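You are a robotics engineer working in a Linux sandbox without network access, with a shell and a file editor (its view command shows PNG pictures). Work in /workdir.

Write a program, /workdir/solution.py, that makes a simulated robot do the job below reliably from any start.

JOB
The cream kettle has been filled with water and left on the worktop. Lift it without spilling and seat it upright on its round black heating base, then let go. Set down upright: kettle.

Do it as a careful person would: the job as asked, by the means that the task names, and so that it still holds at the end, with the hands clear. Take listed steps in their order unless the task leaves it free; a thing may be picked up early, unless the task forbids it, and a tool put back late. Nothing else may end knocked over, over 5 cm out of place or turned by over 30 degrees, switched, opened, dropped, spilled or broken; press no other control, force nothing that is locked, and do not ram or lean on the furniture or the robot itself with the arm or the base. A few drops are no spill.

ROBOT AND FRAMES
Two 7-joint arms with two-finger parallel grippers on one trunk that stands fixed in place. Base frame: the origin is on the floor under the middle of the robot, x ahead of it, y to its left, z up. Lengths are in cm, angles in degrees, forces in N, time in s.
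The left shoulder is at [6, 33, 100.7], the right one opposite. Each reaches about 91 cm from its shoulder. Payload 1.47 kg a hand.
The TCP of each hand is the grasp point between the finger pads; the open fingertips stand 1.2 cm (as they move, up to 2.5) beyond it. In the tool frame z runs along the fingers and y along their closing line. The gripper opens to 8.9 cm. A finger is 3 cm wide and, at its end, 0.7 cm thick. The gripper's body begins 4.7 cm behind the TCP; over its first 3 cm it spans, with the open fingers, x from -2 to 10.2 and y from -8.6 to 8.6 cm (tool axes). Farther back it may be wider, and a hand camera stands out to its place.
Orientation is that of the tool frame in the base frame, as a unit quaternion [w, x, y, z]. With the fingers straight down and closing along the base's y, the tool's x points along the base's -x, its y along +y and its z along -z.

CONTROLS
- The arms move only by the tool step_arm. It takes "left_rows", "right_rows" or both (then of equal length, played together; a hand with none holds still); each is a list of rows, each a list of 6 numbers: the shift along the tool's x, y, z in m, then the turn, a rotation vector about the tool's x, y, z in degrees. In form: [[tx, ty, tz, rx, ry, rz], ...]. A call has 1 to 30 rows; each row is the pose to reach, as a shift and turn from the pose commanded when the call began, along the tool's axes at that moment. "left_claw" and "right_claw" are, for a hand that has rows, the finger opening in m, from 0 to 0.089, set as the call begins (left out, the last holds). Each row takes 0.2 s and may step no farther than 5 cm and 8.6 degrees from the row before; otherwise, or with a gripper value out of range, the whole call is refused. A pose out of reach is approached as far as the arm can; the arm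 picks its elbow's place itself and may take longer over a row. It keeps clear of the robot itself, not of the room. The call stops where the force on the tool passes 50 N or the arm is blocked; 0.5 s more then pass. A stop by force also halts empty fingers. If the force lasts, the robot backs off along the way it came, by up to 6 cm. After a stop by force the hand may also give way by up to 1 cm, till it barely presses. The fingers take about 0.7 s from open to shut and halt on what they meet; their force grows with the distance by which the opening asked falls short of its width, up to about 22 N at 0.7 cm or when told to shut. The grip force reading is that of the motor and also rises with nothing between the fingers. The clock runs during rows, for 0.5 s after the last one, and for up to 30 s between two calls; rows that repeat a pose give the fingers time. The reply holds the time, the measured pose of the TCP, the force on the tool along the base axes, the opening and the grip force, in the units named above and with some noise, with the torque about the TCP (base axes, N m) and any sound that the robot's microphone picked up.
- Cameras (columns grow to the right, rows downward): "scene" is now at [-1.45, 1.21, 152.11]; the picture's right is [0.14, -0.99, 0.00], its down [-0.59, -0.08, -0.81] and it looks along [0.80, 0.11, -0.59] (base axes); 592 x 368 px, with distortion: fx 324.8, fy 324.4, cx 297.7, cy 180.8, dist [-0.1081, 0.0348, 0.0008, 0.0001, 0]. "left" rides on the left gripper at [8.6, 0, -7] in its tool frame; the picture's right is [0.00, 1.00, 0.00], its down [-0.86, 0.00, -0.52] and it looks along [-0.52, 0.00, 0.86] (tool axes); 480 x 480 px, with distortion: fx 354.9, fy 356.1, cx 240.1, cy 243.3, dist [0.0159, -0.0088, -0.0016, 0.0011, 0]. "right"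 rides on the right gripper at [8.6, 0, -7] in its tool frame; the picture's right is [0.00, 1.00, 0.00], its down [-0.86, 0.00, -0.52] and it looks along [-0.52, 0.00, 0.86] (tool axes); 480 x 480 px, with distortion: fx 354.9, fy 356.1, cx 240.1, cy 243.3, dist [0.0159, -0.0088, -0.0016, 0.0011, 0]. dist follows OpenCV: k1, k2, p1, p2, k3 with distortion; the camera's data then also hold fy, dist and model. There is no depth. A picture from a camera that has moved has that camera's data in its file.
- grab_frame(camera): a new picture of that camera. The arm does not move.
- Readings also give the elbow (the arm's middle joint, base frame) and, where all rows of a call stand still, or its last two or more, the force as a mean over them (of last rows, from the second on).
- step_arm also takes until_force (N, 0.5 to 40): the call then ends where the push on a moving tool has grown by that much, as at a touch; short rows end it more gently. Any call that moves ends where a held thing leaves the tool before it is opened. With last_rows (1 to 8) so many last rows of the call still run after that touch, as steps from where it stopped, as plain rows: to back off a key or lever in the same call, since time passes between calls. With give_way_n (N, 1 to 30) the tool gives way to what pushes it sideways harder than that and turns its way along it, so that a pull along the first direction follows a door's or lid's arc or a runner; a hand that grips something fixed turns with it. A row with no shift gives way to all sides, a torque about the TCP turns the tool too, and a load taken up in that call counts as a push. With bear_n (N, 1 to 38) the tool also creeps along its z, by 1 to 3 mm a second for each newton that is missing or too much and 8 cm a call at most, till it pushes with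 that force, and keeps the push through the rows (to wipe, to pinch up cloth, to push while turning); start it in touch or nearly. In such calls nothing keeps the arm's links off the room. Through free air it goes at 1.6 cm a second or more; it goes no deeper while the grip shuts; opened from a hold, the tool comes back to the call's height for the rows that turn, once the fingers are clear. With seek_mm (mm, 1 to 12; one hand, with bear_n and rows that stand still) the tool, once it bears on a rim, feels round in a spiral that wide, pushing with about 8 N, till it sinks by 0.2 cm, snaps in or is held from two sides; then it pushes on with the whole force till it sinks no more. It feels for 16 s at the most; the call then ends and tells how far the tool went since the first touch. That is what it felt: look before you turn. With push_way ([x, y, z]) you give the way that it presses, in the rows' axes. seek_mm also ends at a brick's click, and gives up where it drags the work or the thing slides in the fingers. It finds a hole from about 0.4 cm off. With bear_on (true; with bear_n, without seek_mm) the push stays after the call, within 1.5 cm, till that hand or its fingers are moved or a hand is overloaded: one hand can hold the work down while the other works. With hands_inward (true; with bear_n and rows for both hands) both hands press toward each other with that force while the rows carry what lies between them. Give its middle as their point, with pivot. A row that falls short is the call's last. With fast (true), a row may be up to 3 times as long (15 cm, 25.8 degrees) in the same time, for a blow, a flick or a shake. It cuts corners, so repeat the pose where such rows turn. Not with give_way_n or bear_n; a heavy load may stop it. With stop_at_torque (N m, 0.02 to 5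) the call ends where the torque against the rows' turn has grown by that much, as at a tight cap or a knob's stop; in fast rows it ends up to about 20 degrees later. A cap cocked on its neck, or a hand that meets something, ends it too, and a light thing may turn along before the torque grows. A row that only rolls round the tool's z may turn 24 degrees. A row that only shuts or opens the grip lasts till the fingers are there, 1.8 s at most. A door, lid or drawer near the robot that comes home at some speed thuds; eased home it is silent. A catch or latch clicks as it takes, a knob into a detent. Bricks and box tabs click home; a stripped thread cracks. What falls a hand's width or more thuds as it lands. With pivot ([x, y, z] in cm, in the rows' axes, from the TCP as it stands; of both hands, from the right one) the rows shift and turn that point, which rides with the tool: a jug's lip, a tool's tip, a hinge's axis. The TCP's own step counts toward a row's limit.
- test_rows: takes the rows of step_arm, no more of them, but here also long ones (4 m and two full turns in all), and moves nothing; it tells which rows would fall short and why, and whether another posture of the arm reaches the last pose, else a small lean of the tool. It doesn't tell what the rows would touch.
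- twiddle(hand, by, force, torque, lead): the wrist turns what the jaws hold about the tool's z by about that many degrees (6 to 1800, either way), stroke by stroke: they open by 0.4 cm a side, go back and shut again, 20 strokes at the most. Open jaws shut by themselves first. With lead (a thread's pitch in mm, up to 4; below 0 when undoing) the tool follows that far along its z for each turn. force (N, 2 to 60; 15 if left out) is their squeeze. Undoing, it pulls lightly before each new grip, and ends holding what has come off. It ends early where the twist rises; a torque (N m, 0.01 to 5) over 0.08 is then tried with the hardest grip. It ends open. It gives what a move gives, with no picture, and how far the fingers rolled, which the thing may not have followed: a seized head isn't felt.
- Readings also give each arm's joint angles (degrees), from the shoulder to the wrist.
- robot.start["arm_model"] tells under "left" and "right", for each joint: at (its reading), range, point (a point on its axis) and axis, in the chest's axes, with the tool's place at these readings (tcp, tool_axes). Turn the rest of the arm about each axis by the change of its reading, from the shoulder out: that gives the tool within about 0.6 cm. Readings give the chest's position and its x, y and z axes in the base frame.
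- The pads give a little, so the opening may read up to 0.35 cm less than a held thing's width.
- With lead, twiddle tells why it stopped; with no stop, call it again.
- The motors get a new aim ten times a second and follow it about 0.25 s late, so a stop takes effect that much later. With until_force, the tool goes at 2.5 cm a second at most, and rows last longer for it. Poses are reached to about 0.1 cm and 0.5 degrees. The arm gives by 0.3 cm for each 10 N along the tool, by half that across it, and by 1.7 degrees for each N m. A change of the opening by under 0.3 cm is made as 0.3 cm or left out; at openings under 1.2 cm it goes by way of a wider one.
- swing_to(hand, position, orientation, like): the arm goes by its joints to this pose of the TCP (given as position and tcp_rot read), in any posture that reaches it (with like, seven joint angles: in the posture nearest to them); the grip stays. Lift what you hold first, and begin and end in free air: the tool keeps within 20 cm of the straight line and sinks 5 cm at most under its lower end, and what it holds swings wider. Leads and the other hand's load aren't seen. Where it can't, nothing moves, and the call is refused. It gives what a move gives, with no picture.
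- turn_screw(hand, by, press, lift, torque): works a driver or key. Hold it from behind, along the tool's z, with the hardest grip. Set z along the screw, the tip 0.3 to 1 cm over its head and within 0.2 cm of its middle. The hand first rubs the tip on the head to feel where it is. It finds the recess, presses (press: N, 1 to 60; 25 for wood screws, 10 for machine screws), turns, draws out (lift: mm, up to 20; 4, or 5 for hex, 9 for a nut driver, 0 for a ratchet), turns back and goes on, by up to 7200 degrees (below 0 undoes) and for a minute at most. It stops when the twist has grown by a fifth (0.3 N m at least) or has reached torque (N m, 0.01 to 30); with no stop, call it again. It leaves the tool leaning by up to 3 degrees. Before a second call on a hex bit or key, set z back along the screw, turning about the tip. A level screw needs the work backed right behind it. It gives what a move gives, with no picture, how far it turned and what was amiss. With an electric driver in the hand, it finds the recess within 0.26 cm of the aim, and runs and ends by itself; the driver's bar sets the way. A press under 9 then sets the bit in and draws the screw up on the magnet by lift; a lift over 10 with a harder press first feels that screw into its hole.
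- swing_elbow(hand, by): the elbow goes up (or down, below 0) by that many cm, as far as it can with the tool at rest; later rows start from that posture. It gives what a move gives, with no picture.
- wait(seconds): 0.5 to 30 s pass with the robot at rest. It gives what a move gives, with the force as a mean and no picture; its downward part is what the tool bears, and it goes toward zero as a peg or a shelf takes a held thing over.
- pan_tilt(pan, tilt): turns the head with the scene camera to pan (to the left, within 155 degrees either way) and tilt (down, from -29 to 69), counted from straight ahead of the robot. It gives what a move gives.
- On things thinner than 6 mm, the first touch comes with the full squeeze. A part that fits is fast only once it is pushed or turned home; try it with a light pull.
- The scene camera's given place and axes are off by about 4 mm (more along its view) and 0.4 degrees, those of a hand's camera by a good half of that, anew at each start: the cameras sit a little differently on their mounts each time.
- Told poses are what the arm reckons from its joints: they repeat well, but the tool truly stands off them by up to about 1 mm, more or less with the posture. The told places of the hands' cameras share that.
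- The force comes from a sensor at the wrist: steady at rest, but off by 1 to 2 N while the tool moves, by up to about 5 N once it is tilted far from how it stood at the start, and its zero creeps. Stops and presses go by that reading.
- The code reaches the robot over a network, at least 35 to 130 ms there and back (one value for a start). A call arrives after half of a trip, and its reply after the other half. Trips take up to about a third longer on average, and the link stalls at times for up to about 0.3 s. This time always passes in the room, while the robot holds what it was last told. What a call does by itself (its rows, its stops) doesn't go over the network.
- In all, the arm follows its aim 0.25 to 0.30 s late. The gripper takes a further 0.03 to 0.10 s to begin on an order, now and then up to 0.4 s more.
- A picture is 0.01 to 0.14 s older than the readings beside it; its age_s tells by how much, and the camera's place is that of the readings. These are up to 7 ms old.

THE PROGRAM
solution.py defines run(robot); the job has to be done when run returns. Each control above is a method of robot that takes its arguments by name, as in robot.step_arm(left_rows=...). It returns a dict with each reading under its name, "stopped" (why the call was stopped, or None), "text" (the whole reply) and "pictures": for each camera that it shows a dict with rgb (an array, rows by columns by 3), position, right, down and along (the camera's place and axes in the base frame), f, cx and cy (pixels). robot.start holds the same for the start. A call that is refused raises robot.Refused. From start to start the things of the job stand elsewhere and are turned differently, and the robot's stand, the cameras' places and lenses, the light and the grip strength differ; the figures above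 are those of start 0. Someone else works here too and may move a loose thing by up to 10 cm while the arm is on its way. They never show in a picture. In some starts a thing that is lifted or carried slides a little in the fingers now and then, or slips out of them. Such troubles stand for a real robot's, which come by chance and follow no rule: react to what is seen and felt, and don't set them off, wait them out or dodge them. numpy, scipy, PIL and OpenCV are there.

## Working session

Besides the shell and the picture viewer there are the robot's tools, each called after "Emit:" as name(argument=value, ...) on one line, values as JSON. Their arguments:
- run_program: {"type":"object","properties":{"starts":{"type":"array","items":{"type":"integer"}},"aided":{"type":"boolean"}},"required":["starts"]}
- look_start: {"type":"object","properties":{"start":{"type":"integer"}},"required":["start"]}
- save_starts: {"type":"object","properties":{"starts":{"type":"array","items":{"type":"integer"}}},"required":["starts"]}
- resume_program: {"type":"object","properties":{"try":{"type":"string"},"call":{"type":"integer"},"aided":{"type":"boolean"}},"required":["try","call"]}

Start 0 reads:
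time: 0.0
left_position: [23.46, 56.7, 125.16]
left_tcp_rot: [0.001, -0.001, 1.0, 0.0]
left_contact_force: [0.0, 0.0, 0.0]
left_ft_torque: [0.0, 0.0, 0.0]
left_finger_gap: 8.88
left_finger_force: 0.0
left_joint angles: [-28.2, -25.0, -15.3, 91.1, -6.9, 112.9, 135.2]
left_elbow: [-1.5, 30.5, 129.41]
right_position: [30.57, -9.75, 126.39]
right_tcp_rot: [-0.003, -0.001, 1.0, -0.001]
right_contact_force: [0.0, 0.0, 0.0]
right_ft_torque: [0.0, 0.0, 0.0]
right_finger_gap: 8.88
right_finger_force: 0.0
right_joint angles: [39.8, -14.1, 2.6, 80.7, 0.8, 113.6, -137.4]
right_elbow: [4.29, -34.11, 130.39]
chest position: [-0.01, -0.0, 100.69]
chest axes: [[1.0, 0.0, 0.0], [0.0, 1.0, 0.0], [0.0, 0.0, 1.0]]
head pan, tilt: [7.9, 36.3]
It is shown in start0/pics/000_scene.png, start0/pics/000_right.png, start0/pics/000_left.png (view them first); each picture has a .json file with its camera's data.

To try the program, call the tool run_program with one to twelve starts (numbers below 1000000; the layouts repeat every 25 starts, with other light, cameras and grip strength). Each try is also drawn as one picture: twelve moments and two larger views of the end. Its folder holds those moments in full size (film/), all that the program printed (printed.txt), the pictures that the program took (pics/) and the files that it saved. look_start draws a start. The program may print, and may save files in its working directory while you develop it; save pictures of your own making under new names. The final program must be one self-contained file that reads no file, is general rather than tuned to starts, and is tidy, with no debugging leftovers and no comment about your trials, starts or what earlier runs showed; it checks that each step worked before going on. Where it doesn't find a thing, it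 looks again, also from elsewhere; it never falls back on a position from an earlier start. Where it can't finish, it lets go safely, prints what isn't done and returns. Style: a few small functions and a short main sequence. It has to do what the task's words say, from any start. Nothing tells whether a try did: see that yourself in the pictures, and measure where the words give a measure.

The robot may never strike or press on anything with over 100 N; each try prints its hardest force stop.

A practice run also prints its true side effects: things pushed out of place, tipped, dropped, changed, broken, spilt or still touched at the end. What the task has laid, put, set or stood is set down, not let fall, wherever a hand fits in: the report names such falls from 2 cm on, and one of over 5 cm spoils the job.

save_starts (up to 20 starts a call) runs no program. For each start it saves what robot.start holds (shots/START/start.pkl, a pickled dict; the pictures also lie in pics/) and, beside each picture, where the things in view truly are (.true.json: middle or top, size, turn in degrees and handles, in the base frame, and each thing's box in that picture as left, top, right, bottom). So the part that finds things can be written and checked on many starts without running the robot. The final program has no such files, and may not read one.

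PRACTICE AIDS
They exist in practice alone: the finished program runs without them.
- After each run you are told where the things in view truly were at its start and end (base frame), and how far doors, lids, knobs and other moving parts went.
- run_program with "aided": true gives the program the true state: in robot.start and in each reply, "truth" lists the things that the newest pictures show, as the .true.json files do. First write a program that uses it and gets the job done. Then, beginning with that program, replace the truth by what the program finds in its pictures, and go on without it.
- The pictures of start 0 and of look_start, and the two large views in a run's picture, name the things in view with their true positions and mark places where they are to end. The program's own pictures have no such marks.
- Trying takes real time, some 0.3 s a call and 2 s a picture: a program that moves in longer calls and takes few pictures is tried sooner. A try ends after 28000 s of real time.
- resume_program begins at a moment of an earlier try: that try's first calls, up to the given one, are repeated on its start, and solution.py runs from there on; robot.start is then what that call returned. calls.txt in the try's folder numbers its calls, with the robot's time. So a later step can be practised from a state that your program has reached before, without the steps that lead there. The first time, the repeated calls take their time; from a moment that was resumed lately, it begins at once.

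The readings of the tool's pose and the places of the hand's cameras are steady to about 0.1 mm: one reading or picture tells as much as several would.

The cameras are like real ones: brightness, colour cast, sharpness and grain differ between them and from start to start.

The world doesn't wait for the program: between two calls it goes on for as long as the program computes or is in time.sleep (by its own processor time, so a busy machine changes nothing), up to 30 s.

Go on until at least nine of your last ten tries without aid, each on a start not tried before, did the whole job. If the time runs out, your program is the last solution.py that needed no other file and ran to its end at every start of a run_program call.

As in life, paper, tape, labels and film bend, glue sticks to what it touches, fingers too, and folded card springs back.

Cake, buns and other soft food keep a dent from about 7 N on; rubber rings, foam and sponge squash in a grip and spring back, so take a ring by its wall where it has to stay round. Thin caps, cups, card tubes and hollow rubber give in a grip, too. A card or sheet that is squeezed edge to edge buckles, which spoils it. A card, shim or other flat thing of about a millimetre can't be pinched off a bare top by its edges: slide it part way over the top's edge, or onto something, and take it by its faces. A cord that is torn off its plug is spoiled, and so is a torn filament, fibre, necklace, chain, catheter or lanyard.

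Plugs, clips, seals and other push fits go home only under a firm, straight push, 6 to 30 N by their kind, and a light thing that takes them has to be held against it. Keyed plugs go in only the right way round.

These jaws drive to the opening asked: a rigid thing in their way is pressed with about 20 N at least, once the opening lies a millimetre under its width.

```bash
cd /workdir; ls -laR . | head -50; cat start0/pics/*.json; nproc; python3 -c "import cv2, numpy, scipy; print(cv2.__version__, numpy.__version__, scipy.__version__)"
```

```text
.:
total 16
drwxr-xr-x  4 agent agent 4096 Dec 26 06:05 .
drwxr-xr-x 22 root  root  4096 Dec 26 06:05 ..
drwxr-xr-x  2 agent agent 4096 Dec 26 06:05 pics
drwxr-xr-x  3 agent agent 4096 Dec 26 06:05 start0

./pics:
total 8
drwxr-xr-x 2 agent agent 4096 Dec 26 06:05 .
drwxr-xr-x 4 agent agent 4096 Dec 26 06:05 ..

./start0:
total 12
drwxr-xr-x 3 agent agent 4096 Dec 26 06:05 .
drwxr-xr-x 4 agent agent 4096 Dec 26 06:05 ..
drwxr-xr-x 2 agent agent 4096 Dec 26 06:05 pics

./start0/pics:
total 908
drwxr-xr-x 2 agent agent   4096 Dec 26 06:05 .
drwxr-xr-x 3 agent agent   4096 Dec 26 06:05 ..
-rw-r--r-- 1 agent agent    273 Jan  1  1970 000_left.json
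-rw-r--r-- 1 agent agent 281606 Jan  1  1970 000_left.png
-rw-r--r-- 1 agent agent    272 Jan  1  1970 000_right.json
-rw-r--r-- 1 agent agent 307033 Jan  1  1970 000_right.png
-rw-r--r-- 1 agent agent    271 Jan  1  1970 000_scene.json
-rw-r--r-- 1 agent agent 316818 Jan  1  1970 000_scene.png
{"position": [14.82, 56.56, 132.1], "right": [-0.0017, 1.0, -0.0012], "down": [0.8541, 0.0021, 0.5201], "along": [0.5201, -0.0002, -0.8541], "f": 354.9, "cx": 240.1, "cy": 243.3, "fy": 356.1, "dist": [0.0159, -0.0088, -0.0016, 0.0011, 0], "model": "radial", "age_s": 0.024}{"position": [22.1, -9.82, 133.48], "right": [-0.0016, 1.0, -0.0021], "down": [0.8577, 0.0025, 0.5142], "along": [0.5142, -0.001, -0.8577], "f": 354.9, "cx": 240.1, "cy": 243.3, "fy": 356.1, "dist": [0.0159, -0.0088, -0.0016, 0.0011, 0], "model": "radial", "age_s": 0.044}{"position": [-1.45, 1.21, 152.11], "right": [0.1366, -0.9906, 0.0], "down": [-0.5864, -0.0809, -0.806], "along": [0.7984, 0.1101, -0.592], "f": 324.8, "cx": 297.7, "cy": 180.8, "fy": 324.4, "dist": [-0.1081, 0.0348, 0.0008, 0.0001, 0], "model": "radial", "age_s": 0.037}2
4.12.0 2.3.5 1.16.1
```

View /workdir/start0/pics/000_scene.png

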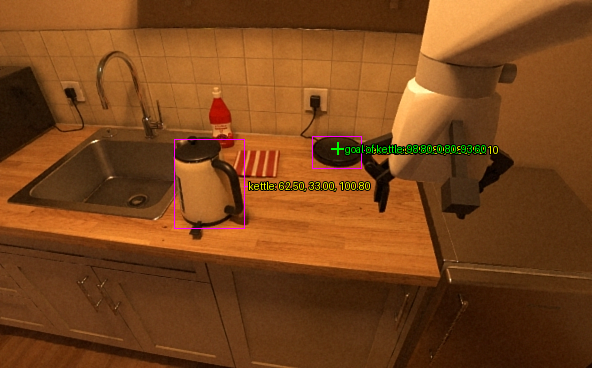

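View /workdir/start0/pics/000_right.png

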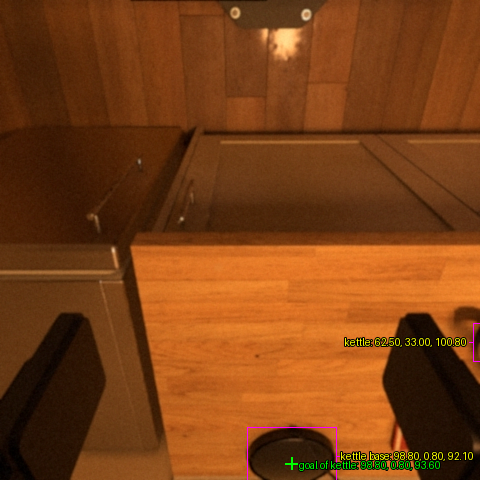

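View /workdir/start0/pics/000_left.png

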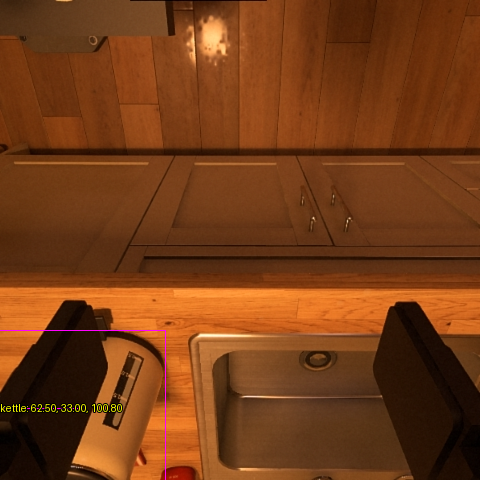

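Emit:
save_starts(starts=[0,1,2,3,4,5,6,7,8,9,10,11,12,13,14,15,16,17,18,19])

```text
shots/0: start.pkl, pics/000_scene.true.json, pics/000_right.true.json, pics/000_left.true.json
shots/1: start.pkl, pics/000_scene.true.json, pics/000_right.true.json, pics/000_left.true.json
shots/2: start.pkl, pics/000_scene.true.json, pics/000_right.true.json, pics/000_left.true.json
shots/3: start.pkl, pics/000_scene.true.json, pics/000_right.true.json, pics/000_left.true.json
shots/4: start.pkl, pics/000_scene.true.json, pics/000_right.true.json, pics/000_left.true.json
shots/5: start.pkl, pics/000_scene.true.json, pics/000_right.true.json, pics/000_left.true.json
shots/6: start.pkl, pics/000_scene.true.json, pics/000_right.true.json, pics/000_left.true.json
shots/7: start.pkl, pics/000_scene.true.json, pics/000_right.true.json, pics/000_left.true.json
shots/8: start.pkl, pics/000_scene.true.json, pics/000_right.true.json, pics/000_left.true.json
shots/9: start.pkl, pics/000_scene.true.json, pics/000_right.true.json, pics/000_left.true.json
shots/10: start.pkl, pics/000_scene.true.json, pics/000_right.true.json, pics/000_left.true.json
shots/11: start.pkl, pics/000_scene.true.json, pics/000_right.true.json, pics/000_left.true.json
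shots/12: start.pkl, pics/000_scene.true.json, pics/000_right.true.json, pics/000_left.true.json
shots/13: start.pkl, pics/000_scene.true.json, pics/000_right.true.json, pics/000_left.true.json
shots/14: start.pkl, pics/000_scene.true.json, pics/000_right.true.json, pics/000_left.true.json
shots/15: start.pkl, pics/000_scene.true.json, pics/000_right.true.json, pics/000_left.true.json
shots/16: start.pkl, pics/000_scene.true.json, pics/000_right.true.json, pics/000_left.true.json
shots/17: start.pkl, pics/000_scene.true.json, pics/000_right.true.json, pics/000_left.true.json
shots/18: start.pkl, pics/000_scene.true.json, pics/000_right.true.json, pics/000_left.true.json
shots/19: start.pkl, pics/000_scene.true.json, pics/000_right.true.json, pics/000_left.true.json
```

```bash
cd /workdir; ls shots/0 shots/0/pics; cat shots/0/pics/*.true.json; python3 -c "
import pickle
s=pickle.load(open('shots/0/start.pkl','rb'))
for k,v in s.items():
    if k=='pictures':
        for c,p in v.items(): print(c,{a:(b if a!='rgb' else b.shape) for a,b in p.items()})
    else: print(k,repr(v))
"
```

```text
shots/0:
pics
start.pkl

shots/0/pics:
000_left.json
000_left.png
000_left.true.json
000_right.json
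000_right.png
000_right.true.json
000_scene.json
000_scene.png
000_scene.true.json
{"time_s": 0.0, "things": [{"name": "kettle", "centre": [62.5, 33.0, 100.8], "size": [21.9, 15.6, 19.6], "yaw": -117.0, "tilt": 0, "foot_top_z": [91.0, 110.6], "handles": [[58.2, 24.7, 102.3]], "box": [-1, 330, 165, 485]}, {"name": "kettle base", "centre": [98.8, 0.8, 92.1], "size": [17.9, 17.9, 2.3], "yaw": -85.0, "tilt": 180, "foot_top_z": [91.0, 93.3]}]}{"time_s": 0.0, "things": [{"name": "kettle", "centre": [62.5, 33.0, 100.8], "size": [21.9, 15.6, 19.6], "yaw": -117.0, "tilt": 0, "foot_top_z": [91.0, 110.6], "handles": [[58.2, 24.7, 102.3]], "box": [473, 323, 482, 361]}, {"name": "kettle base", "centre": [98.8, 0.8, 92.1], "size": [17.9, 17.9, 2.3], "yaw": -85.0, "tilt": 180, "foot_top_z": [91.0, 93.3], "box": [247, 427, 336, 484]}]}{"time_s": 0.0, "things": [{"name": "kettle", "centre": [62.5, 33.0, 100.8], "size": [21.9, 15.6, 19.6], "yaw": -117.0, "tilt": 0, "foot_top_z": [91.0, 110.6], "handles": [[58.2, 24.7, 102.3]], "box": [174, 139, 244, 228]}, {"name": "kettle base", "centre": [98.8, 0.8, 92.1], "size": [17.9, 17.9, 2.3], "yaw": -85.0, "tilt": 180, "foot_top_z": [91.0, 93.3], "box": [312, 136, 361, 168]}]}stopped None
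text 'time: 0.0\nleft_position: [23.46, 56.7, 125.16]\nleft_tcp_rot: [0.001, -0.001, 1.0, 0.0]\nleft_contact_force: [0.0, 0.0, 0.0]\nleft_ft_torque: [0.0, 0.0, 0.0]\nleft_finger_gap: 8.88\nleft_finger_force: 0.0\nleft_joint angles: [-28.2, -25.0, -15.3, 91.1, -6.9, 112.9, 135.2]\nleft_elbow: [-1.5, 30.5, 129.41]\nright_position: [30.57, -9.75, 126.39]\nright_tcp_rot: [-0.003, -0.001, 1.0, -0.001]\nright_contact_force: [0.0, 0.0, 0.0]\nright_ft_torque: [0.0, 0.0, 0.0]\nright_finger_gap: 8.88\nright_finger_force: 0.0\nright_joint angles: [39.8, -14.1, 2.6, 80.7, 0.8, 113.6, -137.4]\nright_elbow: [4.29, -34.11, 130.39]\nchest position: [-0.01, -0.0, 100.69]\nchest axes: [[1.0, 0.0, 0.0], [0.0, 1.0, 0.0], [0.0, 0.0, 1.0]]\nhead pan, tilt: [7.9, 36.3]'
time 0.0
left_position [23.46, 56.7, 125.16]
left_tcp_rot [0.001, -0.001, 1.0, 0.0]
left_contact_force [0.0, 0.0, 0.0]
left_ft_torque [0.0, 0.0, 0.0]
left_finger_gap 8.88
left_finger_force 0.0
left_joint angles [-28.2, -25.0, -15.3, 91.1, -6.9, 112.9, 135.2]
left_elbow [-1.5, 30.5, 129.41]
right_position [30.57, -9.75, 126.39]
right_tcp_rot [-0.003, -0.001, 1.0, -0.001]
right_contact_force [0.0, 0.0, 0.0]
right_ft_torque [0.0, 0.0, 0.0]
right_finger_gap 8.88
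right_finger_force 0.0
right_joint angles [39.8, -14.1, 2.6, 80.7, 0.8, 113.6, -137.4]
right_elbow [4.29, -34.11, 130.39]
chest position [-0.01, -0.0, 100.69]
chest axes [[1.0, 0.0, 0.0], [0.0, 1.0, 0.0], [0.0, 0.0, 1.0]]
head pan, tilt [7.9, 36.3]
scene {'position': array([ -1.45,   1.21, 152.11]), 'right': array([ 0.1366, -0.9906,  0.    ]), 'down': array([-0.5864, -0.0809, -0.806 ]), 'along': array([ 0.7984,  0.1101, -0.592 ]), 'f': 324.8, 'cx': 297.7, 'cy': 180.8, 'fy': 324.4, 'dist': array([-1.081e-01,  3.480e-02,  8.000e-04,  1.000e-04,  0.000e+00]), 'model': 'radial', 'age_s': 0.037, 'rgb': (368, 592, 3)}
right {'position': array([ 22.1 ,  -9.82, 133.48]), 'right': array([-0.0016,  1.    , -0.0021]), 'down': array([0.8577, 0.0025, 0.5142]), 'along': array([ 0.5142, -0.001 , -0.8577]), 'f': 354.9, 'cx': 240.1, 'cy': 243.3, 'fy': 356.1, 'dist': array([ 0.0159, -0.0088, -0.0016,  0.0011,  0.    ]), 'model': 'radial', 'age_s': 0.044, 'rgb': (480, 480, 3)}
left {'position': array([ 14.82,  56.56, 132.1 ]), 'right': array([-0.0017,  1.    , -0.0012]), 'down': array([0.8541, 0.0021, 0.5201]), 'along': array([ 5.201e-01, -2.000e-04, -8.541e-01]), 'f': 354.9, 'cx': 240.1, 'cy': 243.3, 'fy': 356.1, 'dist': array([ 0.0159, -0.0088, -0.0016,  0.0011,  0.    ]), 'model': 'radial', 'age_s': 0.024, 'rgb': (480, 480, 3)}
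arm_model {'left': {'at': [-28.21, -25.03, -15.34, 91.14, -6.88, 112.88, 135.21], 'range': [[-175.0, 175.0], [-116.0, 118.0], [-175.0, 175.0], [-3.0, 181.0], [-175.0, 175.0], [-95.0, 178.0], [-175.0, 175.0]], 'point': [[6.0, 33.0, 0.0], [6.0, 33.0, 0.0], [-4.92, 27.14, 26.55], [-1.54, 30.53, 28.69], [18.01, 51.35, 49.13], [18.01, 51.35, 49.13], [23.42, 56.71, 39.44]], 'axis': [[0.0, 0.0, -1.0], [-0.4727, 0.8812, 0.0], [0.3728, 0.2, -0.9061], [-0.6671, 0.7365, -0.1119], [-0.6523, -0.65, -0.3899], [-0.7054, 0.7088, -0.0016], [-0.002, 0.0003, 1.0]], 'slides': [False, False, False, False, False, False, False], 'tcp': [23.45, 56.7, 24.46], 'tool_axes': [[-1.0, -0.0013, -0.002], [-0.0013, 1.0, -0.0003], [0.002, -0.0003, -1.0]]}, 'right': {'at': [39.8, -14.1, 2.58, 80.73, 0.84, 113.59, -137.43], 'range': [[-175.0, 175.0], [-116.0, 118.0], [-175.0, 175.0], [-3.0, 181.0], [-175.0, 175.0], [-95.0, 178.0], [-175.0, 175.0]], 'point': [[6.0, -33.0, 0.0], [6.0, -33.0, 0.0], [0.51, -37.57, 28.42], [4.27, -34.13, 29.69], [25.1, -14.87, 50.39], [25.1, -14.87, 50.39], [30.65, -9.73, 40.66]], 'axis': [[0.0, 0.0, 1.0], [-0.6401, 0.7683, 0.0], [-0.1872, -0.156, 0.9699], [-0.673, 0.7396, -0.011], [0.6761, 0.6211, 0.3965], [-0.6773, 0.7357, 0.0025], [-0.0047, -0.001, -1.0]], 'slides': [False, False, False, False, False, False, False], 'tcp': [30.58, -9.75, 25.68], 'tool_axes': [[-1.0, -0.0011, 0.0047], [-0.0011, 1.0, -0.001], [-0.0047, -0.001, -1.0]]}}
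```

```bash
cd /workdir; python3 -c "
from PIL import Image, ImageDraw
for g in range(4):
    ims=[Image.open(f'shots/{i}/pics/000_scene.png') for i in range(g*6,min(20,g*6+6))]
    W=Image.new('RGB',(592*2,368*3))
    for k,im in enumerate(ims):
        ImageDraw.Draw(im).text((5,5),str(g*6+k),fill=(0,255,0))
        W.paste(im,((k%2)*592,(k//2)*368))
    W.save(f'/tmp/m{g}.png')
"
```

```text
(no output)
```

View /tmp/m0.png

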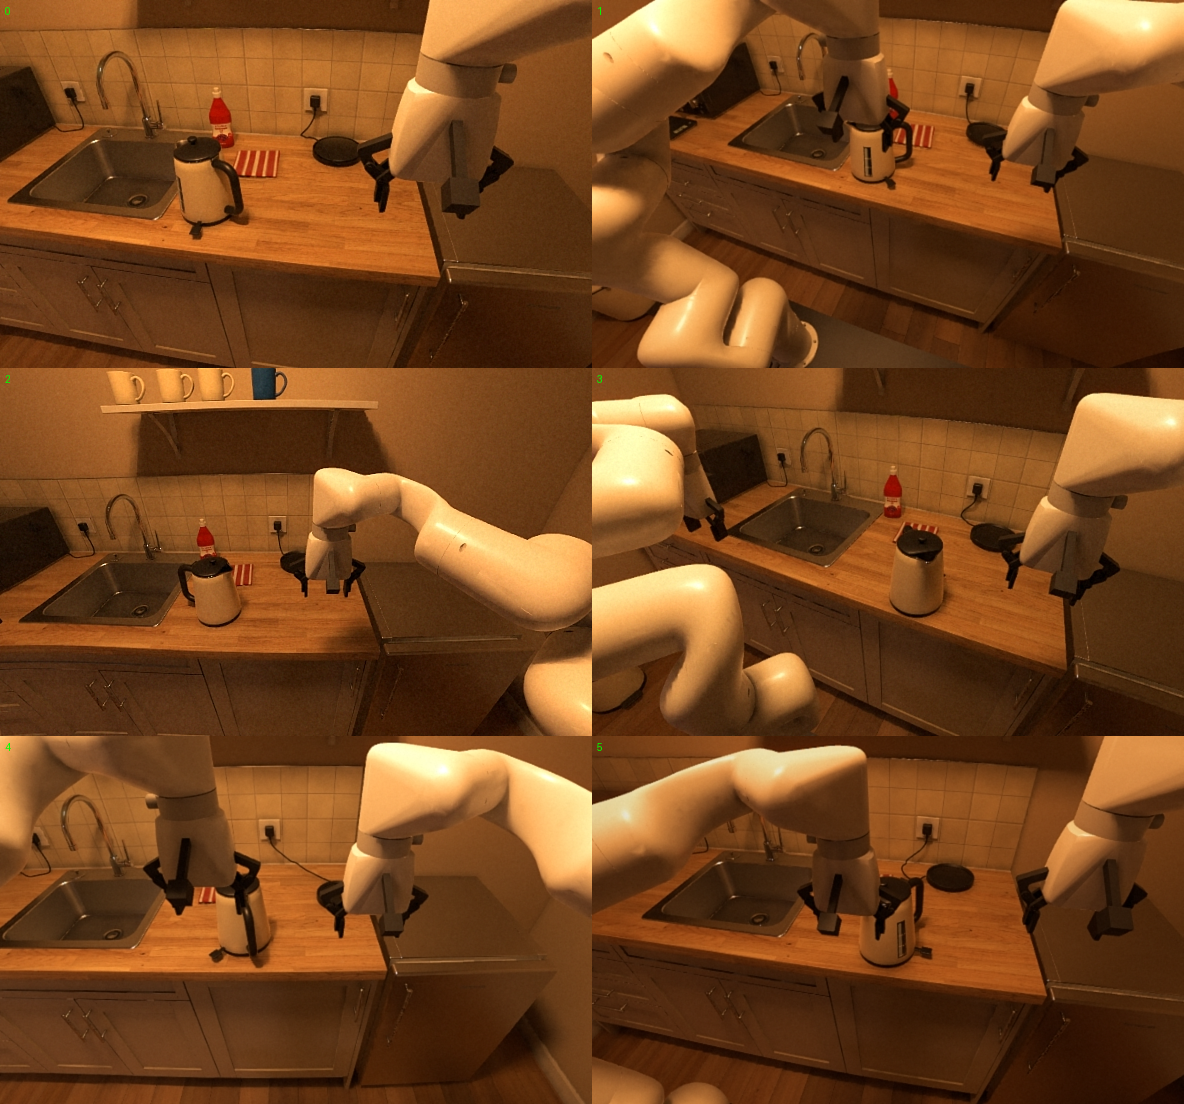

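View /tmp/m1.png

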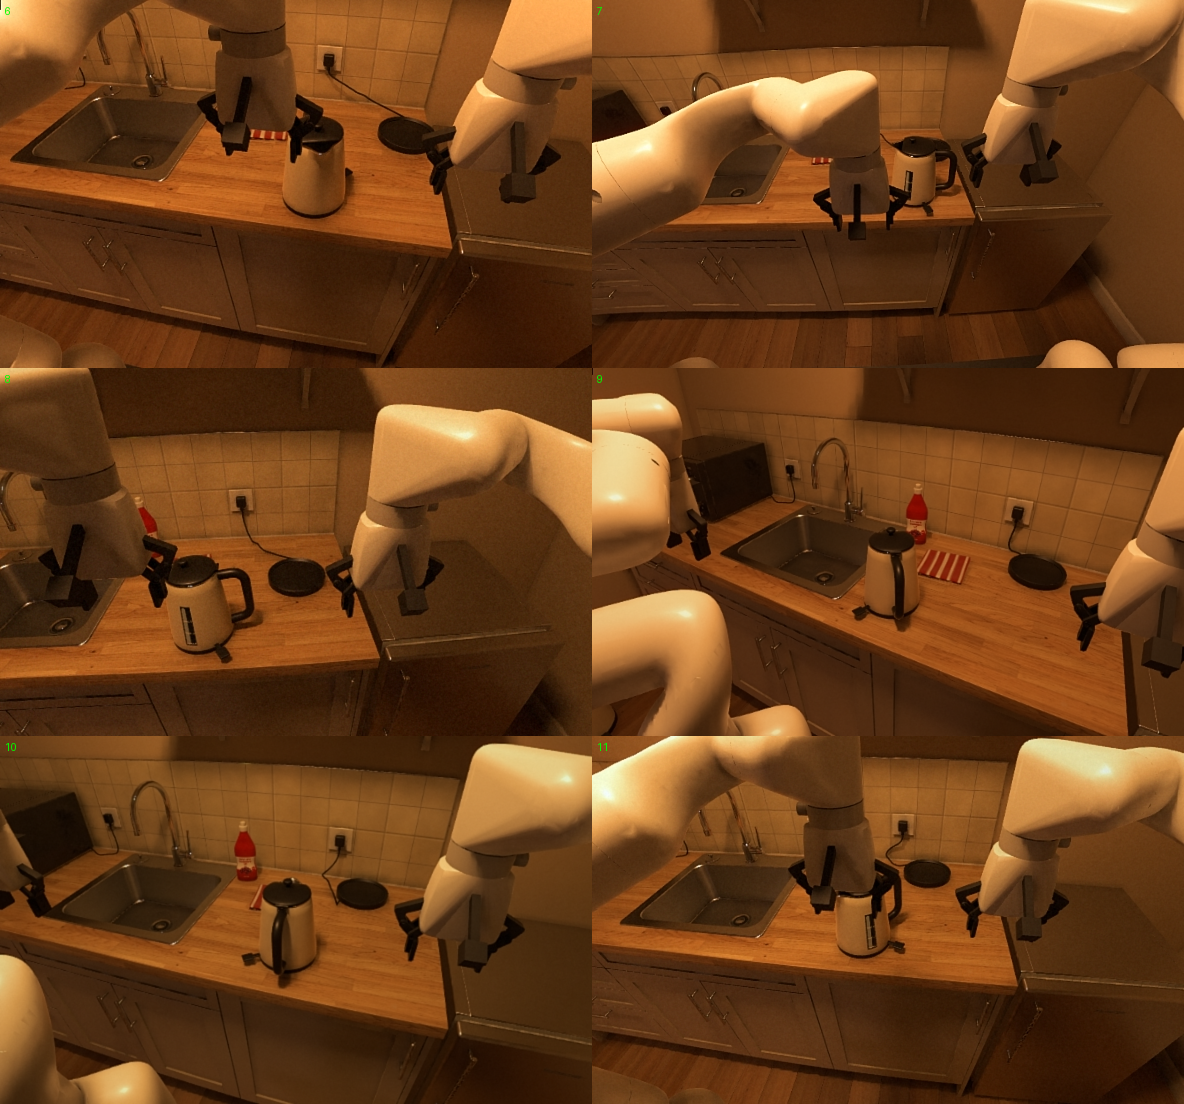

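View /tmp/m2.png

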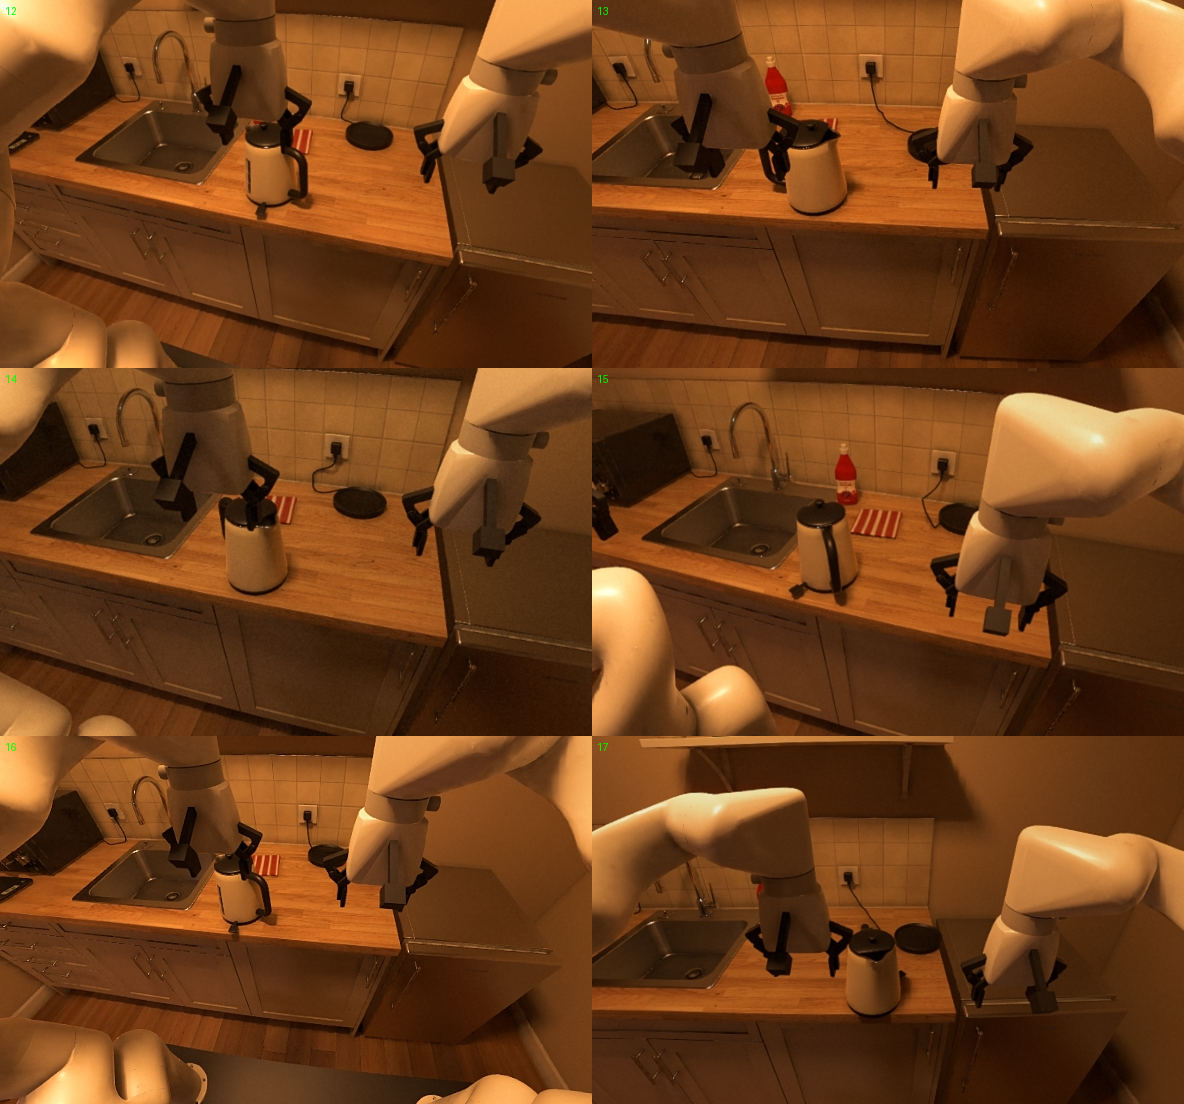

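```bash
cd /workdir; python3 -c "
import pickle, json
for i in range(20):
    s=pickle.load(open(f'shots/{i}/start.pkl','rb'))
    t=json.load(open(f'shots/{i}/pics/000_scene.true.json'))
    print(i, s['left_position'], s['right_position'], s['head pan, tilt'], s['chest position'])
    for th in t['things']: print('    ',{k:v for k,v in th.items()})
"
```

```text
0 [23.46, 56.7, 125.16] [30.57, -9.75, 126.39] [7.9, 36.3] [-0.01, -0.0, 100.69]
     {'name': 'kettle', 'centre': [62.5, 33.0, 100.8], 'size': [21.9, 15.6, 19.6], 'yaw': -117.0, 'tilt': 0, 'foot_top_z': [91.0, 110.6], 'handles': [[58.2, 24.7, 102.3]], 'box': [174, 139, 244, 228]}
     {'name': 'kettle base', 'centre': [98.8, 0.8, 92.1], 'size': [17.9, 17.9, 2.3], 'yaw': -85.0, 'tilt': 180, 'foot_top_z': [91.0, 93.3], 'box': [312, 136, 361, 168]}
1 [33.27, 20.73, 125.01] [38.12, -8.86, 119.6] [19.3, 43.3] [0.01, 0.01, 100.7]
     {'name': 'kettle', 'centre': [63.3, 28.6, 100.8], 'size': [21.9, 15.6, 19.6], 'yaw': -67.0, 'tilt': 0, 'foot_top_z': [91.0, 110.6], 'handles': [[67.0, 20.0, 102.3]], 'box': [252, 121, 321, 184]}
     {'name': 'kettle base', 'centre': [96.8, -6.2, 92.7], 'size': [17.9, 17.9, 2.3], 'yaw': 141.0, 'tilt': 4, 'foot_top_z': [90.8, 94.5], 'box': [373, 121, 413, 148]}
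     {'name': 'kettle lid', 'centre': [62.3, 31.2, 110.9], 'handles': [[61.6, 32.7, 113.2]], 'moves': 'turns', 'axis': [0.92, 0.39, 0.0], 'pivot': [64.5, 25.8, 110.9], 'now': -0.0, 'shut_open': [0.0, 82.0], 'box': [264, 122, 290, 131]}
     {'name': 'kettle switch', 'centre': [55.4, 22.6, 93.2], 'handles': [[55.1, 22.2, 93.6]], 'moves': 'turns', 'axis': [0.8, -0.6, 0.0], 'pivot': [57.7, 25.7, 93.2], 'now': -0.0, 'shut_open': [0.0, 14.0], 'box': [291, 176, 304, 187]}
2 [30.09, 65.0, 119.85] [45.84, -6.48, 116.57] [0.2, 28.6] [-0.02, 0.0, 100.69]
     {'name': 'kettle', 'centre': [65.6, 31.7, 100.8], 'size': [21.9, 15.6, 19.6], 'yaw': 78.0, 'tilt': 0, 'foot_top_z': [91.0, 110.6], 'handles': [[67.6, 40.8, 102.3]], 'box': [177, 194, 242, 260]}
     {'name': 'kettle base', 'centre': [98.2, -0.4, 92.1], 'size': [17.9, 17.9, 2.3], 'yaw': 162.0, 'tilt': 0, 'foot_top_z': [91.0, 93.3], 'box': [280, 183, 306, 206]}
     {'name': 'kettle lid', 'centre': [65.0, 28.9, 110.9], 'handles': [[64.7, 27.3, 113.2]], 'moves': 'turns', 'axis': [-0.98, 0.2, 0.0], 'pivot': [66.3, 34.6, 110.9], 'now': -0.0, 'shut_open': [0.0, 82.0], 'box': [190, 189, 228, 209]}
3 [30.14, 64.96, 118.64] [38.84, -4.98, 120.56] [24.1, 35.7] [0.01, 0.03, 100.7]
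     {'name': 'kettle', 'centre': [58.5, 23.5, 100.8], 'size': [21.9, 15.6, 19.6], 'yaw': 38.0, 'tilt': 0, 'foot_top_z': [91.0, 110.6], 'handles': [[65.9, 29.2, 102.3]], 'box': [297, 157, 352, 250]}
     {'name': 'kettle base', 'centre': [98.1, 4.6, 92.1], 'size': [17.9, 17.9, 2.3], 'yaw': -108.0, 'tilt': 0, 'foot_top_z': [91.0, 93.3], 'box': [378, 155, 425, 185]}
     {'name': 'kettle lid', 'centre': [56.2, 21.9, 110.9], 'handles': [[55.0, 20.8, 113.2]], 'moves': 'turns', 'axis': [-0.61, 0.79, 0.0], 'pivot': [60.9, 25.4, 110.9], 'now': -0.0, 'shut_open': [0.0, 82.0], 'box': [305, 160, 351, 188]}
4 [36.74, 13.69, 125.15] [37.13, -12.36, 119.68] [-0.9, 37.9] [0.0, 0.0, 100.72]
     {'name': 'kettle', 'centre': [63.0, 14.3, 100.8], 'size': [21.9, 15.6, 19.6], 'yaw': -160.0, 'tilt': 0, 'foot_top_z': [91.0, 110.6], 'handles': [[54.2, 11.1, 102.3]], 'box': [215, 136, 271, 222]}
     {'name': 'kettle base', 'centre': [87.7, -16.7, 92.1], 'size': [17.9, 17.9, 2.3], 'yaw': -84.0, 'tilt': 0, 'foot_top_z': [91.0, 93.3], 'box': [316, 144, 343, 173]}
     {'name': 'kettle lid', 'centre': [65.7, 15.2, 110.9], 'handles': [[67.2, 15.8, 113.2]], 'moves': 'turns', 'axis': [0.34, -0.94, 0.0], 'pivot': [60.2, 13.3, 110.9], 'now': -0.0, 'shut_open': [0.0, 82.0], 'box': [215, 135, 260, 161]}
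     {'name': 'kettle switch', 'centre': [57.5, 22.6, 93.2], 'handles': [[57.1, 22.9, 93.6]], 'moves': 'turns', 'axis': [-0.65, -0.76, 0.0], 'pivot': [60.5, 20.1, 93.2], 'now': -0.0, 'shut_open': [0.0, 14.0], 'box': [209, 211, 225, 223]}
5 [36.4, 14.59, 116.97] [34.6, -18.35, 123.54] [9.6, 38.7] [0.0, -0.0, 100.7]
     {'name': 'kettle', 'centre': [60.5, 10.1, 100.8], 'size': [21.9, 15.6, 19.6], 'yaw': -38.0, 'tilt': 0, 'foot_top_z': [91.0, 110.6], 'handles': [[67.9, 4.4, 102.3]], 'box': [267, 141, 332, 232]}
     {'name': 'kettle base', 'centre': [98.2, -5.4, 92.1], 'size': [17.9, 17.9, 2.3], 'yaw': 2.0, 'tilt': 0, 'foot_top_z': [91.0, 93.3], 'box': [334, 127, 382, 157]}
     {'name': 'kettle lid', 'centre': [58.3, 11.8, 110.9], 'handles': [[57.0, 12.8, 113.2]], 'moves': 'turns', 'axis': [0.61, 0.79, 0.0], 'pivot': [62.9, 8.2, 110.9], 'now': -0.0, 'shut_open': [0.0, 82.0], 'box': [288, 140, 320, 168]}
     {'name': 'kettle switch', 'centre': [56.5, 1.0, 93.2], 'handles': [[56.4, 0.5, 93.6]], 'moves': 'turns', 'axis': [0.99, -0.14, 0.0], 'pivot': [57.0, 4.8, 93.2], 'now': -0.0, 'shut_open': [0.0, 14.0], 'box': [322, 210, 340, 220]}
6 [36.79, 13.56, 121.91] [35.42, -16.69, 120.25] [10.2, 42.5] [0.02, -0.01, 100.69]
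     {'name': 'kettle', 'centre': [61.8, 8.9, 100.8], 'size': [21.9, 15.6, 19.6], 'yaw': 18.0, 'tilt': 0, 'foot_top_z': [91.0, 110.6], 'handles': [[70.7, 11.8, 102.3]], 'box': [282, 112, 345, 219]}
     {'name': 'kettle base', 'centre': [89.8, -17.2, 92.1], 'size': [17.9, 17.9, 2.3], 'yaw': -102.0, 'tilt': 0, 'foot_top_z': [91.0, 93.3], 'box': [377, 116, 434, 155]}
     {'name': 'kettle lid', 'centre': [59.1, 8.2, 110.9], 'handles': [[57.6, 7.6, 113.2]], 'moves': 'turns', 'axis': [-0.3, 0.95, 0.0], 'pivot': [64.7, 9.8, 110.9], 'now': -0.0, 'shut_open': [0.0, 82.0], 'box': [290, 114, 344, 145]}
     {'name': 'kettle switch', 'centre': [67.0, 0.5, 93.2], 'handles': [[67.4, 0.1, 93.6]], 'moves': 'turns', 'axis': [0.68, 0.74, 0.0], 'pivot': [64.1, 3.1, 93.2], 'now': -0.0, 'shut_open': [0.0, 14.0], 'box': [345, 168, 353, 177]}
7 [31.78, 3.97, 114.21] [32.61, -21.55, 123.92] [-2.4, 39.1] [0.0, -0.02, 100.69]
     {'name': 'kettle', 'centre': [65.0, -13.9, 100.8], 'size': [21.9, 15.6, 19.6], 'yaw': -101.0, 'tilt': 0, 'foot_top_z': [91.0, 110.6], 'handles': [[63.3, -23.1, 102.3]], 'box': [299, 139, 366, 208]}
     {'name': 'kettle base', 'centre': [93.2, -21.5, 92.1], 'size': [17.9, 17.9, 2.3], 'yaw': 0.0, 'tilt': 0, 'foot_top_z': [91.0, 93.3], 'box': [335, 137, 359, 162]}
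     {'name': 'kettle switch', 'centre': [55.1, -14.4, 93.2], 'handles': [[54.6, -14.6, 93.6]], 'moves': 'turns', 'axis': [0.33, -0.95, 0.0], 'pivot': [58.8, -13.2, 93.2], 'now': -0.0, 'shut_open': [0.0, 14.0], 'box': [330, 202, 341, 214]}
     {'name': 'kettle lid', 'centre': [65.6, -11.1, 110.9], 'handles': [[65.8, -9.5, 113.2]], 'moves': 'turns', 'axis': [0.98, -0.19, 0.0], 'pivot': [64.4, -16.8, 110.9], 'now': -0.0, 'shut_open': [0.0, 82.0], 'box': [309, 136, 346, 156]}
8 [33.88, 19.57, 125.07] [35.37, -16.81, 119.8] [-4.9, 31.5] [-0.01, -0.0, 100.69]
     {'name': 'kettle', 'centre': [60.2, 15.1, 100.8], 'size': [21.9, 15.6, 19.6], 'yaw': -86.0, 'tilt': 0, 'foot_top_z': [91.0, 110.6], 'handles': [[60.8, 5.7, 102.3]], 'box': [164, 195, 255, 288]}
     {'name': 'kettle base', 'centre': [80.7, -7.8, 92.1], 'size': [17.9, 17.9, 2.3], 'yaw': -94.0, 'tilt': 0, 'foot_top_z': [91.0, 93.3], 'box': [267, 190, 325, 229]}
     {'name': 'kettle lid', 'centre': [60.1, 17.9, 110.9], 'handles': [[59.9, 19.5, 113.2]], 'moves': 'turns', 'axis': [1.0, 0.06, 0.0], 'pivot': [60.4, 12.1, 110.9], 'now': -0.0, 'shut_open': [0.0, 82.0], 'box': [167, 187, 219, 219]}
     {'name': 'kettle switch', 'centre': [50.7, 12.1, 93.2], 'handles': [[50.3, 11.8, 93.6]], 'moves': 'turns', 'axis': [0.55, -0.83, 0.0], 'pivot': [54.0, 14.2, 93.2], 'now': -0.0, 'shut_open': [0.0, 14.0], 'box': [215, 274, 230, 292]}
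9 [28.13, 66.4, 120.41] [38.21, -8.83, 120.29] [28.2, 30.5] [0.01, 0.0, 100.69]
     {'name': 'kettle', 'centre': [61.8, 37.7, 100.8], 'size': [21.9, 15.6, 19.6], 'yaw': -143.0, 'tilt': 0, 'foot_top_z': [91.0, 110.6], 'handles': [[54.3, 32.1, 102.3]], 'box': [271, 159, 328, 252]}
     {'name': 'kettle base', 'centre': [98.2, 4.6, 92.1], 'size': [17.9, 17.9, 2.3], 'yaw': -139.0, 'tilt': 0, 'foot_top_z': [91.0, 93.3], 'box': [416, 186, 475, 223]}
     {'name': 'kettle switch', 'centre': [54.1, 44.0, 93.2], 'handles': [[53.6, 44.2, 93.6]], 'moves': 'turns', 'axis': [-0.39, -0.92, 0.0], 'pivot': [57.7, 42.4, 93.2], 'now': -0.0, 'shut_open': [0.0, 14.0], 'box': [260, 237, 278, 248]}
10 [31.35, 63.99, 119.9] [37.77, -10.32, 119.91] [14.8, 35.9] [0.01, -0.0, 100.7]
     {'name': 'kettle', 'centre': [59.3, 21.0, 100.8], 'size': [21.9, 15.6, 19.6], 'yaw': -175.0, 'tilt': 0, 'foot_top_z': [91.0, 110.6], 'handles': [[50.0, 20.1, 102.3]], 'box': [259, 142, 316, 239]}
     {'name': 'kettle base', 'centre': [98.2, 4.6, 92.1], 'size': [17.9, 17.9, 2.3], 'yaw': 41.0, 'tilt': 0, 'foot_top_z': [91.0, 93.3], 'box': [336, 142, 389, 175]}
     {'name': 'kettle lid', 'centre': [62.1, 21.2, 110.9], 'handles': [[63.7, 21.4, 113.2]], 'moves': 'turns', 'axis': [0.09, -1.0, 0.0], 'pivot': [56.3, 20.7, 110.9], 'now': -0.0, 'shut_open': [0.0, 82.0], 'box': [262, 142, 312, 173]}
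11 [36.8, 13.5, 121.61] [37.07, -12.52, 118.69] [7.4, 39.5] [-0.01, -0.02, 100.7]
     {'name': 'kettle', 'centre': [62.3, 14.8, 100.8], 'size': [21.9, 15.6, 19.6], 'yaw': -47.0, 'tilt': 0, 'foot_top_z': [91.0, 110.6], 'handles': [[68.7, 7.9, 102.3]], 'box': [243, 139, 310, 222]}
     {'name': 'kettle base', 'centre': [98.1, -0.4, 92.1], 'size': [17.9, 17.9, 2.3], 'yaw': -88.0, 'tilt': 0, 'foot_top_z': [91.0, 93.3], 'box': [311, 123, 359, 153]}
     {'name': 'kettle lid', 'centre': [60.5, 16.9, 110.9], 'handles': [[59.3, 18.0, 113.2]], 'moves': 'turns', 'axis': [0.74, 0.68, 0.0], 'pivot': [64.4, 12.6, 110.9], 'now': -0.0, 'shut_open': [0.0, 82.0], 'box': [256, 136, 291, 160]}
     {'name': 'kettle switch', 'centre': [56.8, 6.5, 93.2], 'handles': [[56.7, 6.0, 93.6]], 'moves': 'turns', 'axis': [0.95, -0.3, 0.0], 'pivot': [58.0, 10.2, 93.2], 'now': -0.0, 'shut_open': [0.0, 14.0], 'box': [295, 204, 313, 214]}
12 [34.56, 18.42, 126.66] [36.85, -13.21, 123.61] [14.2, 40.6] [-0.01, -0.01, 100.71]
     {'name': 'kettle', 'centre': [59.1, 23.6, 100.8], 'size': [21.9, 15.6, 19.6], 'yaw': -116.0, 'tilt': 0, 'foot_top_z': [91.0, 110.6], 'handles': [[55.0, 15.2, 102.3]], 'box': [245, 123, 308, 208]}
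     {'name': 'kettle base', 'centre': [98.2, -0.4, 92.1], 'size': [17.9, 17.9, 2.3], 'yaw': -133.0, 'tilt': 0, 'foot_top_z': [91.0, 93.3], 'box': [345, 121, 393, 151]}
     {'name': 'kettle lid', 'centre': [60.4, 26.1, 110.9], 'handles': [[61.1, 27.6, 113.2]], 'moves': 'turns', 'axis': [0.9, -0.44, 0.0], 'pivot': [57.8, 20.9, 110.9], 'now': -0.0, 'shut_open': [0.0, 82.0], 'box': [245, 122, 282, 147]}
     {'name': 'kettle switch', 'centre': [49.4, 25.7, 93.2], 'handles': [[48.9, 25.7, 93.6]], 'moves': 'turns', 'axis': [0.06, -1.0, 0.0], 'pivot': [53.3, 25.9, 93.2], 'now': -0.0, 'shut_open': [0.0, 14.0], 'box': [255, 202, 267, 216]}
13 [32.25, 22.24, 123.79] [38.1, -8.88, 118.46] [3.8, 40.6] [-0.01, 0.01, 100.69]
     {'name': 'kettle', 'centre': [61.8, 27.0, 100.8], 'size': [21.9, 15.6, 19.6], 'yaw': 87.0, 'tilt': 0, 'foot_top_z': [91.0, 110.6], 'handles': [[62.3, 36.4, 102.3]], 'box': [166, 125, 256, 216]}
     {'name': 'kettle base', 'centre': [86.2, -8.2, 92.1], 'size': [17.9, 17.9, 2.3], 'yaw': -55.0, 'tilt': 0, 'foot_top_z': [91.0, 93.3], 'box': [315, 128, 359, 165]}
     {'name': 'kettle lid', 'centre': [61.6, 24.2, 110.9], 'handles': [[61.5, 22.6, 113.2]], 'moves': 'turns', 'axis': [-1.0, 0.05, 0.0], 'pivot': [61.9, 30.0, 110.9], 'now': -0.0, 'shut_open': [0.0, 82.0], 'box': [187, 119, 238, 148]}
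14 [32.81, 21.42, 126.54] [37.5, -11.06, 122.83] [13.7, 39.2] [-0.01, -0.01, 100.69]
     {'name': 'kettle', 'centre': [59.0, 29.9, 100.8], 'size': [21.9, 15.6, 19.6], 'yaw': 58.0, 'tilt': 0, 'foot_top_z': [91.0, 110.6], 'handles': [[63.9, 37.8, 102.3]], 'box': [218, 129, 288, 228]}
     {'name': 'kettle base', 'centre': [98.2, 4.6, 92.1], 'size': [17.9, 17.9, 2.3], 'yaw': -64.0, 'tilt': 0, 'foot_top_z': [91.0, 93.3], 'box': [333, 119, 387, 152]}
     {'name': 'kettle lid', 'centre': [57.4, 27.5, 110.9], 'handles': [[56.6, 26.1, 113.2]], 'moves': 'turns', 'axis': [-0.85, 0.53, 0.0], 'pivot': [60.5, 32.4, 110.9], 'now': -0.0, 'shut_open': [0.0, 82.0], 'box': [224, 129, 277, 158]}
15 [27.46, 66.85, 122.24] [31.99, -2.03, 117.73] [16.5, 37.3] [0.0, 0.01, 100.7]
     {'name': 'kettle', 'centre': [57.2, 35.8, 100.8], 'size': [21.9, 15.6, 19.6], 'yaw': -145.0, 'tilt': 0, 'foot_top_z': [91.0, 110.6], 'handles': [[49.6, 30.4, 102.3]], 'box': [204, 130, 266, 226]}
     {'name': 'kettle base', 'centre': [98.2, 4.6, 92.1], 'size': [17.9, 17.9, 2.3], 'yaw': 32.0, 'tilt': 0, 'foot_top_z': [91.0, 93.3], 'box': [346, 135, 388, 168]}
     {'name': 'kettle switch', 'centre': [49.7, 42.3, 93.2], 'handles': [[49.2, 42.5, 93.6]], 'moves': 'turns', 'axis': [-0.42, -0.91, 0.0], 'pivot': [53.2, 40.6, 93.2], 'now': -0.0, 'shut_open': [0.0, 14.0], 'box': [196, 213, 216, 228]}
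16 [33.86, 19.7, 125.86] [31.14, -7.56, 123.6] [6.6, 44.9] [0.02, -0.01, 100.68]
     {'name': 'kettle', 'centre': [57.8, 25.5, 100.8], 'size': [21.9, 15.6, 19.6], 'yaw': -119.0, 'tilt': 0, 'foot_top_z': [91.0, 110.6], 'handles': [[53.2, 17.3, 102.3]], 'box': [213, 117, 272, 190]}
     {'name': 'kettle base', 'centre': [98.2, -0.4, 92.1], 'size': [17.9, 17.9, 2.3], 'yaw': 162.0, 'tilt': 0, 'foot_top_z': [91.0, 93.3], 'box': [307, 108, 346, 132]}
     {'name': 'kettle lid', 'centre': [59.2, 27.9, 110.9], 'handles': [[59.9, 29.3, 113.2]], 'moves': 'turns', 'axis': [0.87, -0.49, 0.0], 'pivot': [56.3, 22.8, 110.9], 'now': -0.0, 'shut_open': [0.0, 82.0], 'box': [214, 117, 253, 138]}
     {'name': 'kettle switch', 'centre': [48.2, 28.1, 93.2], 'handles': [[47.7, 28.1, 93.6]], 'moves': 'turns', 'axis': [0.01, -1.0, 0.0], 'pivot': [52.1, 28.1, 93.2], 'now': -0.0, 'shut_open': [0.0, 14.0], 'box': [228, 185, 238, 197]}
17 [36.83, 13.35, 121.48] [33.15, -20.83, 117.57] [-1.2, 30.6] [-0.01, -0.02, 100.71]
     {'name': 'kettle', 'centre': [62.1, 3.7, 100.8], 'size': [21.9, 15.6, 19.6], 'yaw': 13.0, 'tilt': 0, 'foot_top_z': [91.0, 110.6], 'handles': [[71.2, 5.8, 102.3]], 'box': [253, 187, 308, 283]}
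     {'name': 'kettle base', 'centre': [88.0, -12.9, 92.1], 'size': [17.9, 17.9, 2.3], 'yaw': -4.0, 'tilt': 0, 'foot_top_z': [91.0, 93.3], 'box': [302, 187, 351, 219]}
     {'name': 'kettle lid', 'centre': [59.3, 3.1, 110.9], 'handles': [[57.7, 2.7, 113.2]], 'moves': 'turns', 'axis': [-0.23, 0.97, 0.0], 'pivot': [65.0, 4.4, 110.9], 'now': -0.0, 'shut_open': [0.0, 82.0], 'box': [257, 191, 303, 219]}
     {'name': 'kettle switch', 'centre': [66.6, -5.1, 93.2], 'handles': [[66.9, -5.5, 93.6]], 'moves': 'turns', 'axis': [0.73, 0.68, 0.0], 'pivot': [63.9, -2.3, 93.2], 'now': -0.0, 'shut_open': [0.0, 14.0], 'box': [307, 234, 315, 243]}
18 [35.8, 15.88, 122.23] [29.8, -11.84, 126.7] [14.1, 46.7] [-0.02, 0.01, 100.69]
     {'name': 'kettle', 'centre': [58.3, 13.8, 100.8], 'size': [21.9, 15.6, 19.6], 'yaw': -66.0, 'tilt': 0, 'foot_top_z': [91.0, 110.6], 'handles': [[62.2, 5.3, 102.3]], 'box': [267, 116, 343, 188]}
     {'name': 'kettle base', 'centre': [98.2, -5.4, 92.1], 'size': [17.9, 17.9, 2.3], 'yaw': -124.0, 'tilt': 0, 'foot_top_z': [91.0, 93.3], 'box': [349, 99, 394, 127]}
     {'name': 'kettle lid', 'centre': [57.2, 16.4, 110.9], 'handles': [[56.5, 17.9, 113.2]], 'moves': 'turns', 'axis': [0.91, 0.41, 0.0], 'pivot': [59.5, 11.1, 110.9], 'now': -0.0, 'shut_open': [0.0, 82.0], 'box': [281, 108, 322, 132]}
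     {'name': 'kettle switch', 'centre': [50.5, 7.7, 93.2], 'handles': [[50.2, 7.2, 93.6]], 'moves': 'turns', 'axis': [0.81, -0.58, 0.0], 'pivot': [52.8, 10.8, 93.2], 'now': -0.0, 'shut_open': [0.0, 14.0], 'box': [312, 178, 327, 191]}
19 [30.3, 10.33, 125.42] [34.76, -18.05, 127.04] [-3.0, 32.0] [0.01, 0.02, 100.7]
     {'name': 'kettle', 'centre': [63.4, 8.7, 100.8], 'size': [21.9, 15.6, 19.6], 'yaw': -92.0, 'tilt': 0, 'foot_top_z': [91.0, 110.6], 'handles': [[63.1, -0.7, 102.3]], 'box': [229, 188, 293, 251]}
     {'name': 'kettle base', 'centre': [98.2, -5.4, 92.1], 'size': [17.9, 17.9, 2.3], 'yaw': 26.0, 'tilt': 0, 'foot_top_z': [91.0, 93.3], 'box': [279, 167, 318, 191]}
     {'name': 'kettle lid', 'centre': [63.5, 11.5, 110.9], 'handles': [[63.5, 13.1, 113.2]], 'moves': 'turns', 'axis': [1.0, -0.03, 0.0], 'pivot': [63.3, 5.7, 110.9], 'now': -0.0, 'shut_open': [0.0, 82.0], 'box': [252, 178, 264, 197]}
     {'name': 'kettle switch', 'centre': [53.7, 6.6, 93.2], 'handles': [[53.2, 6.3, 93.6]], 'moves': 'turns', 'axis': [0.47, -0.88, 0.0], 'pivot': [57.1, 8.4, 93.2], 'now': -0.0, 'shut_open': [0.0, 14.0], 'box': [262, 243, 273, 256]}
```

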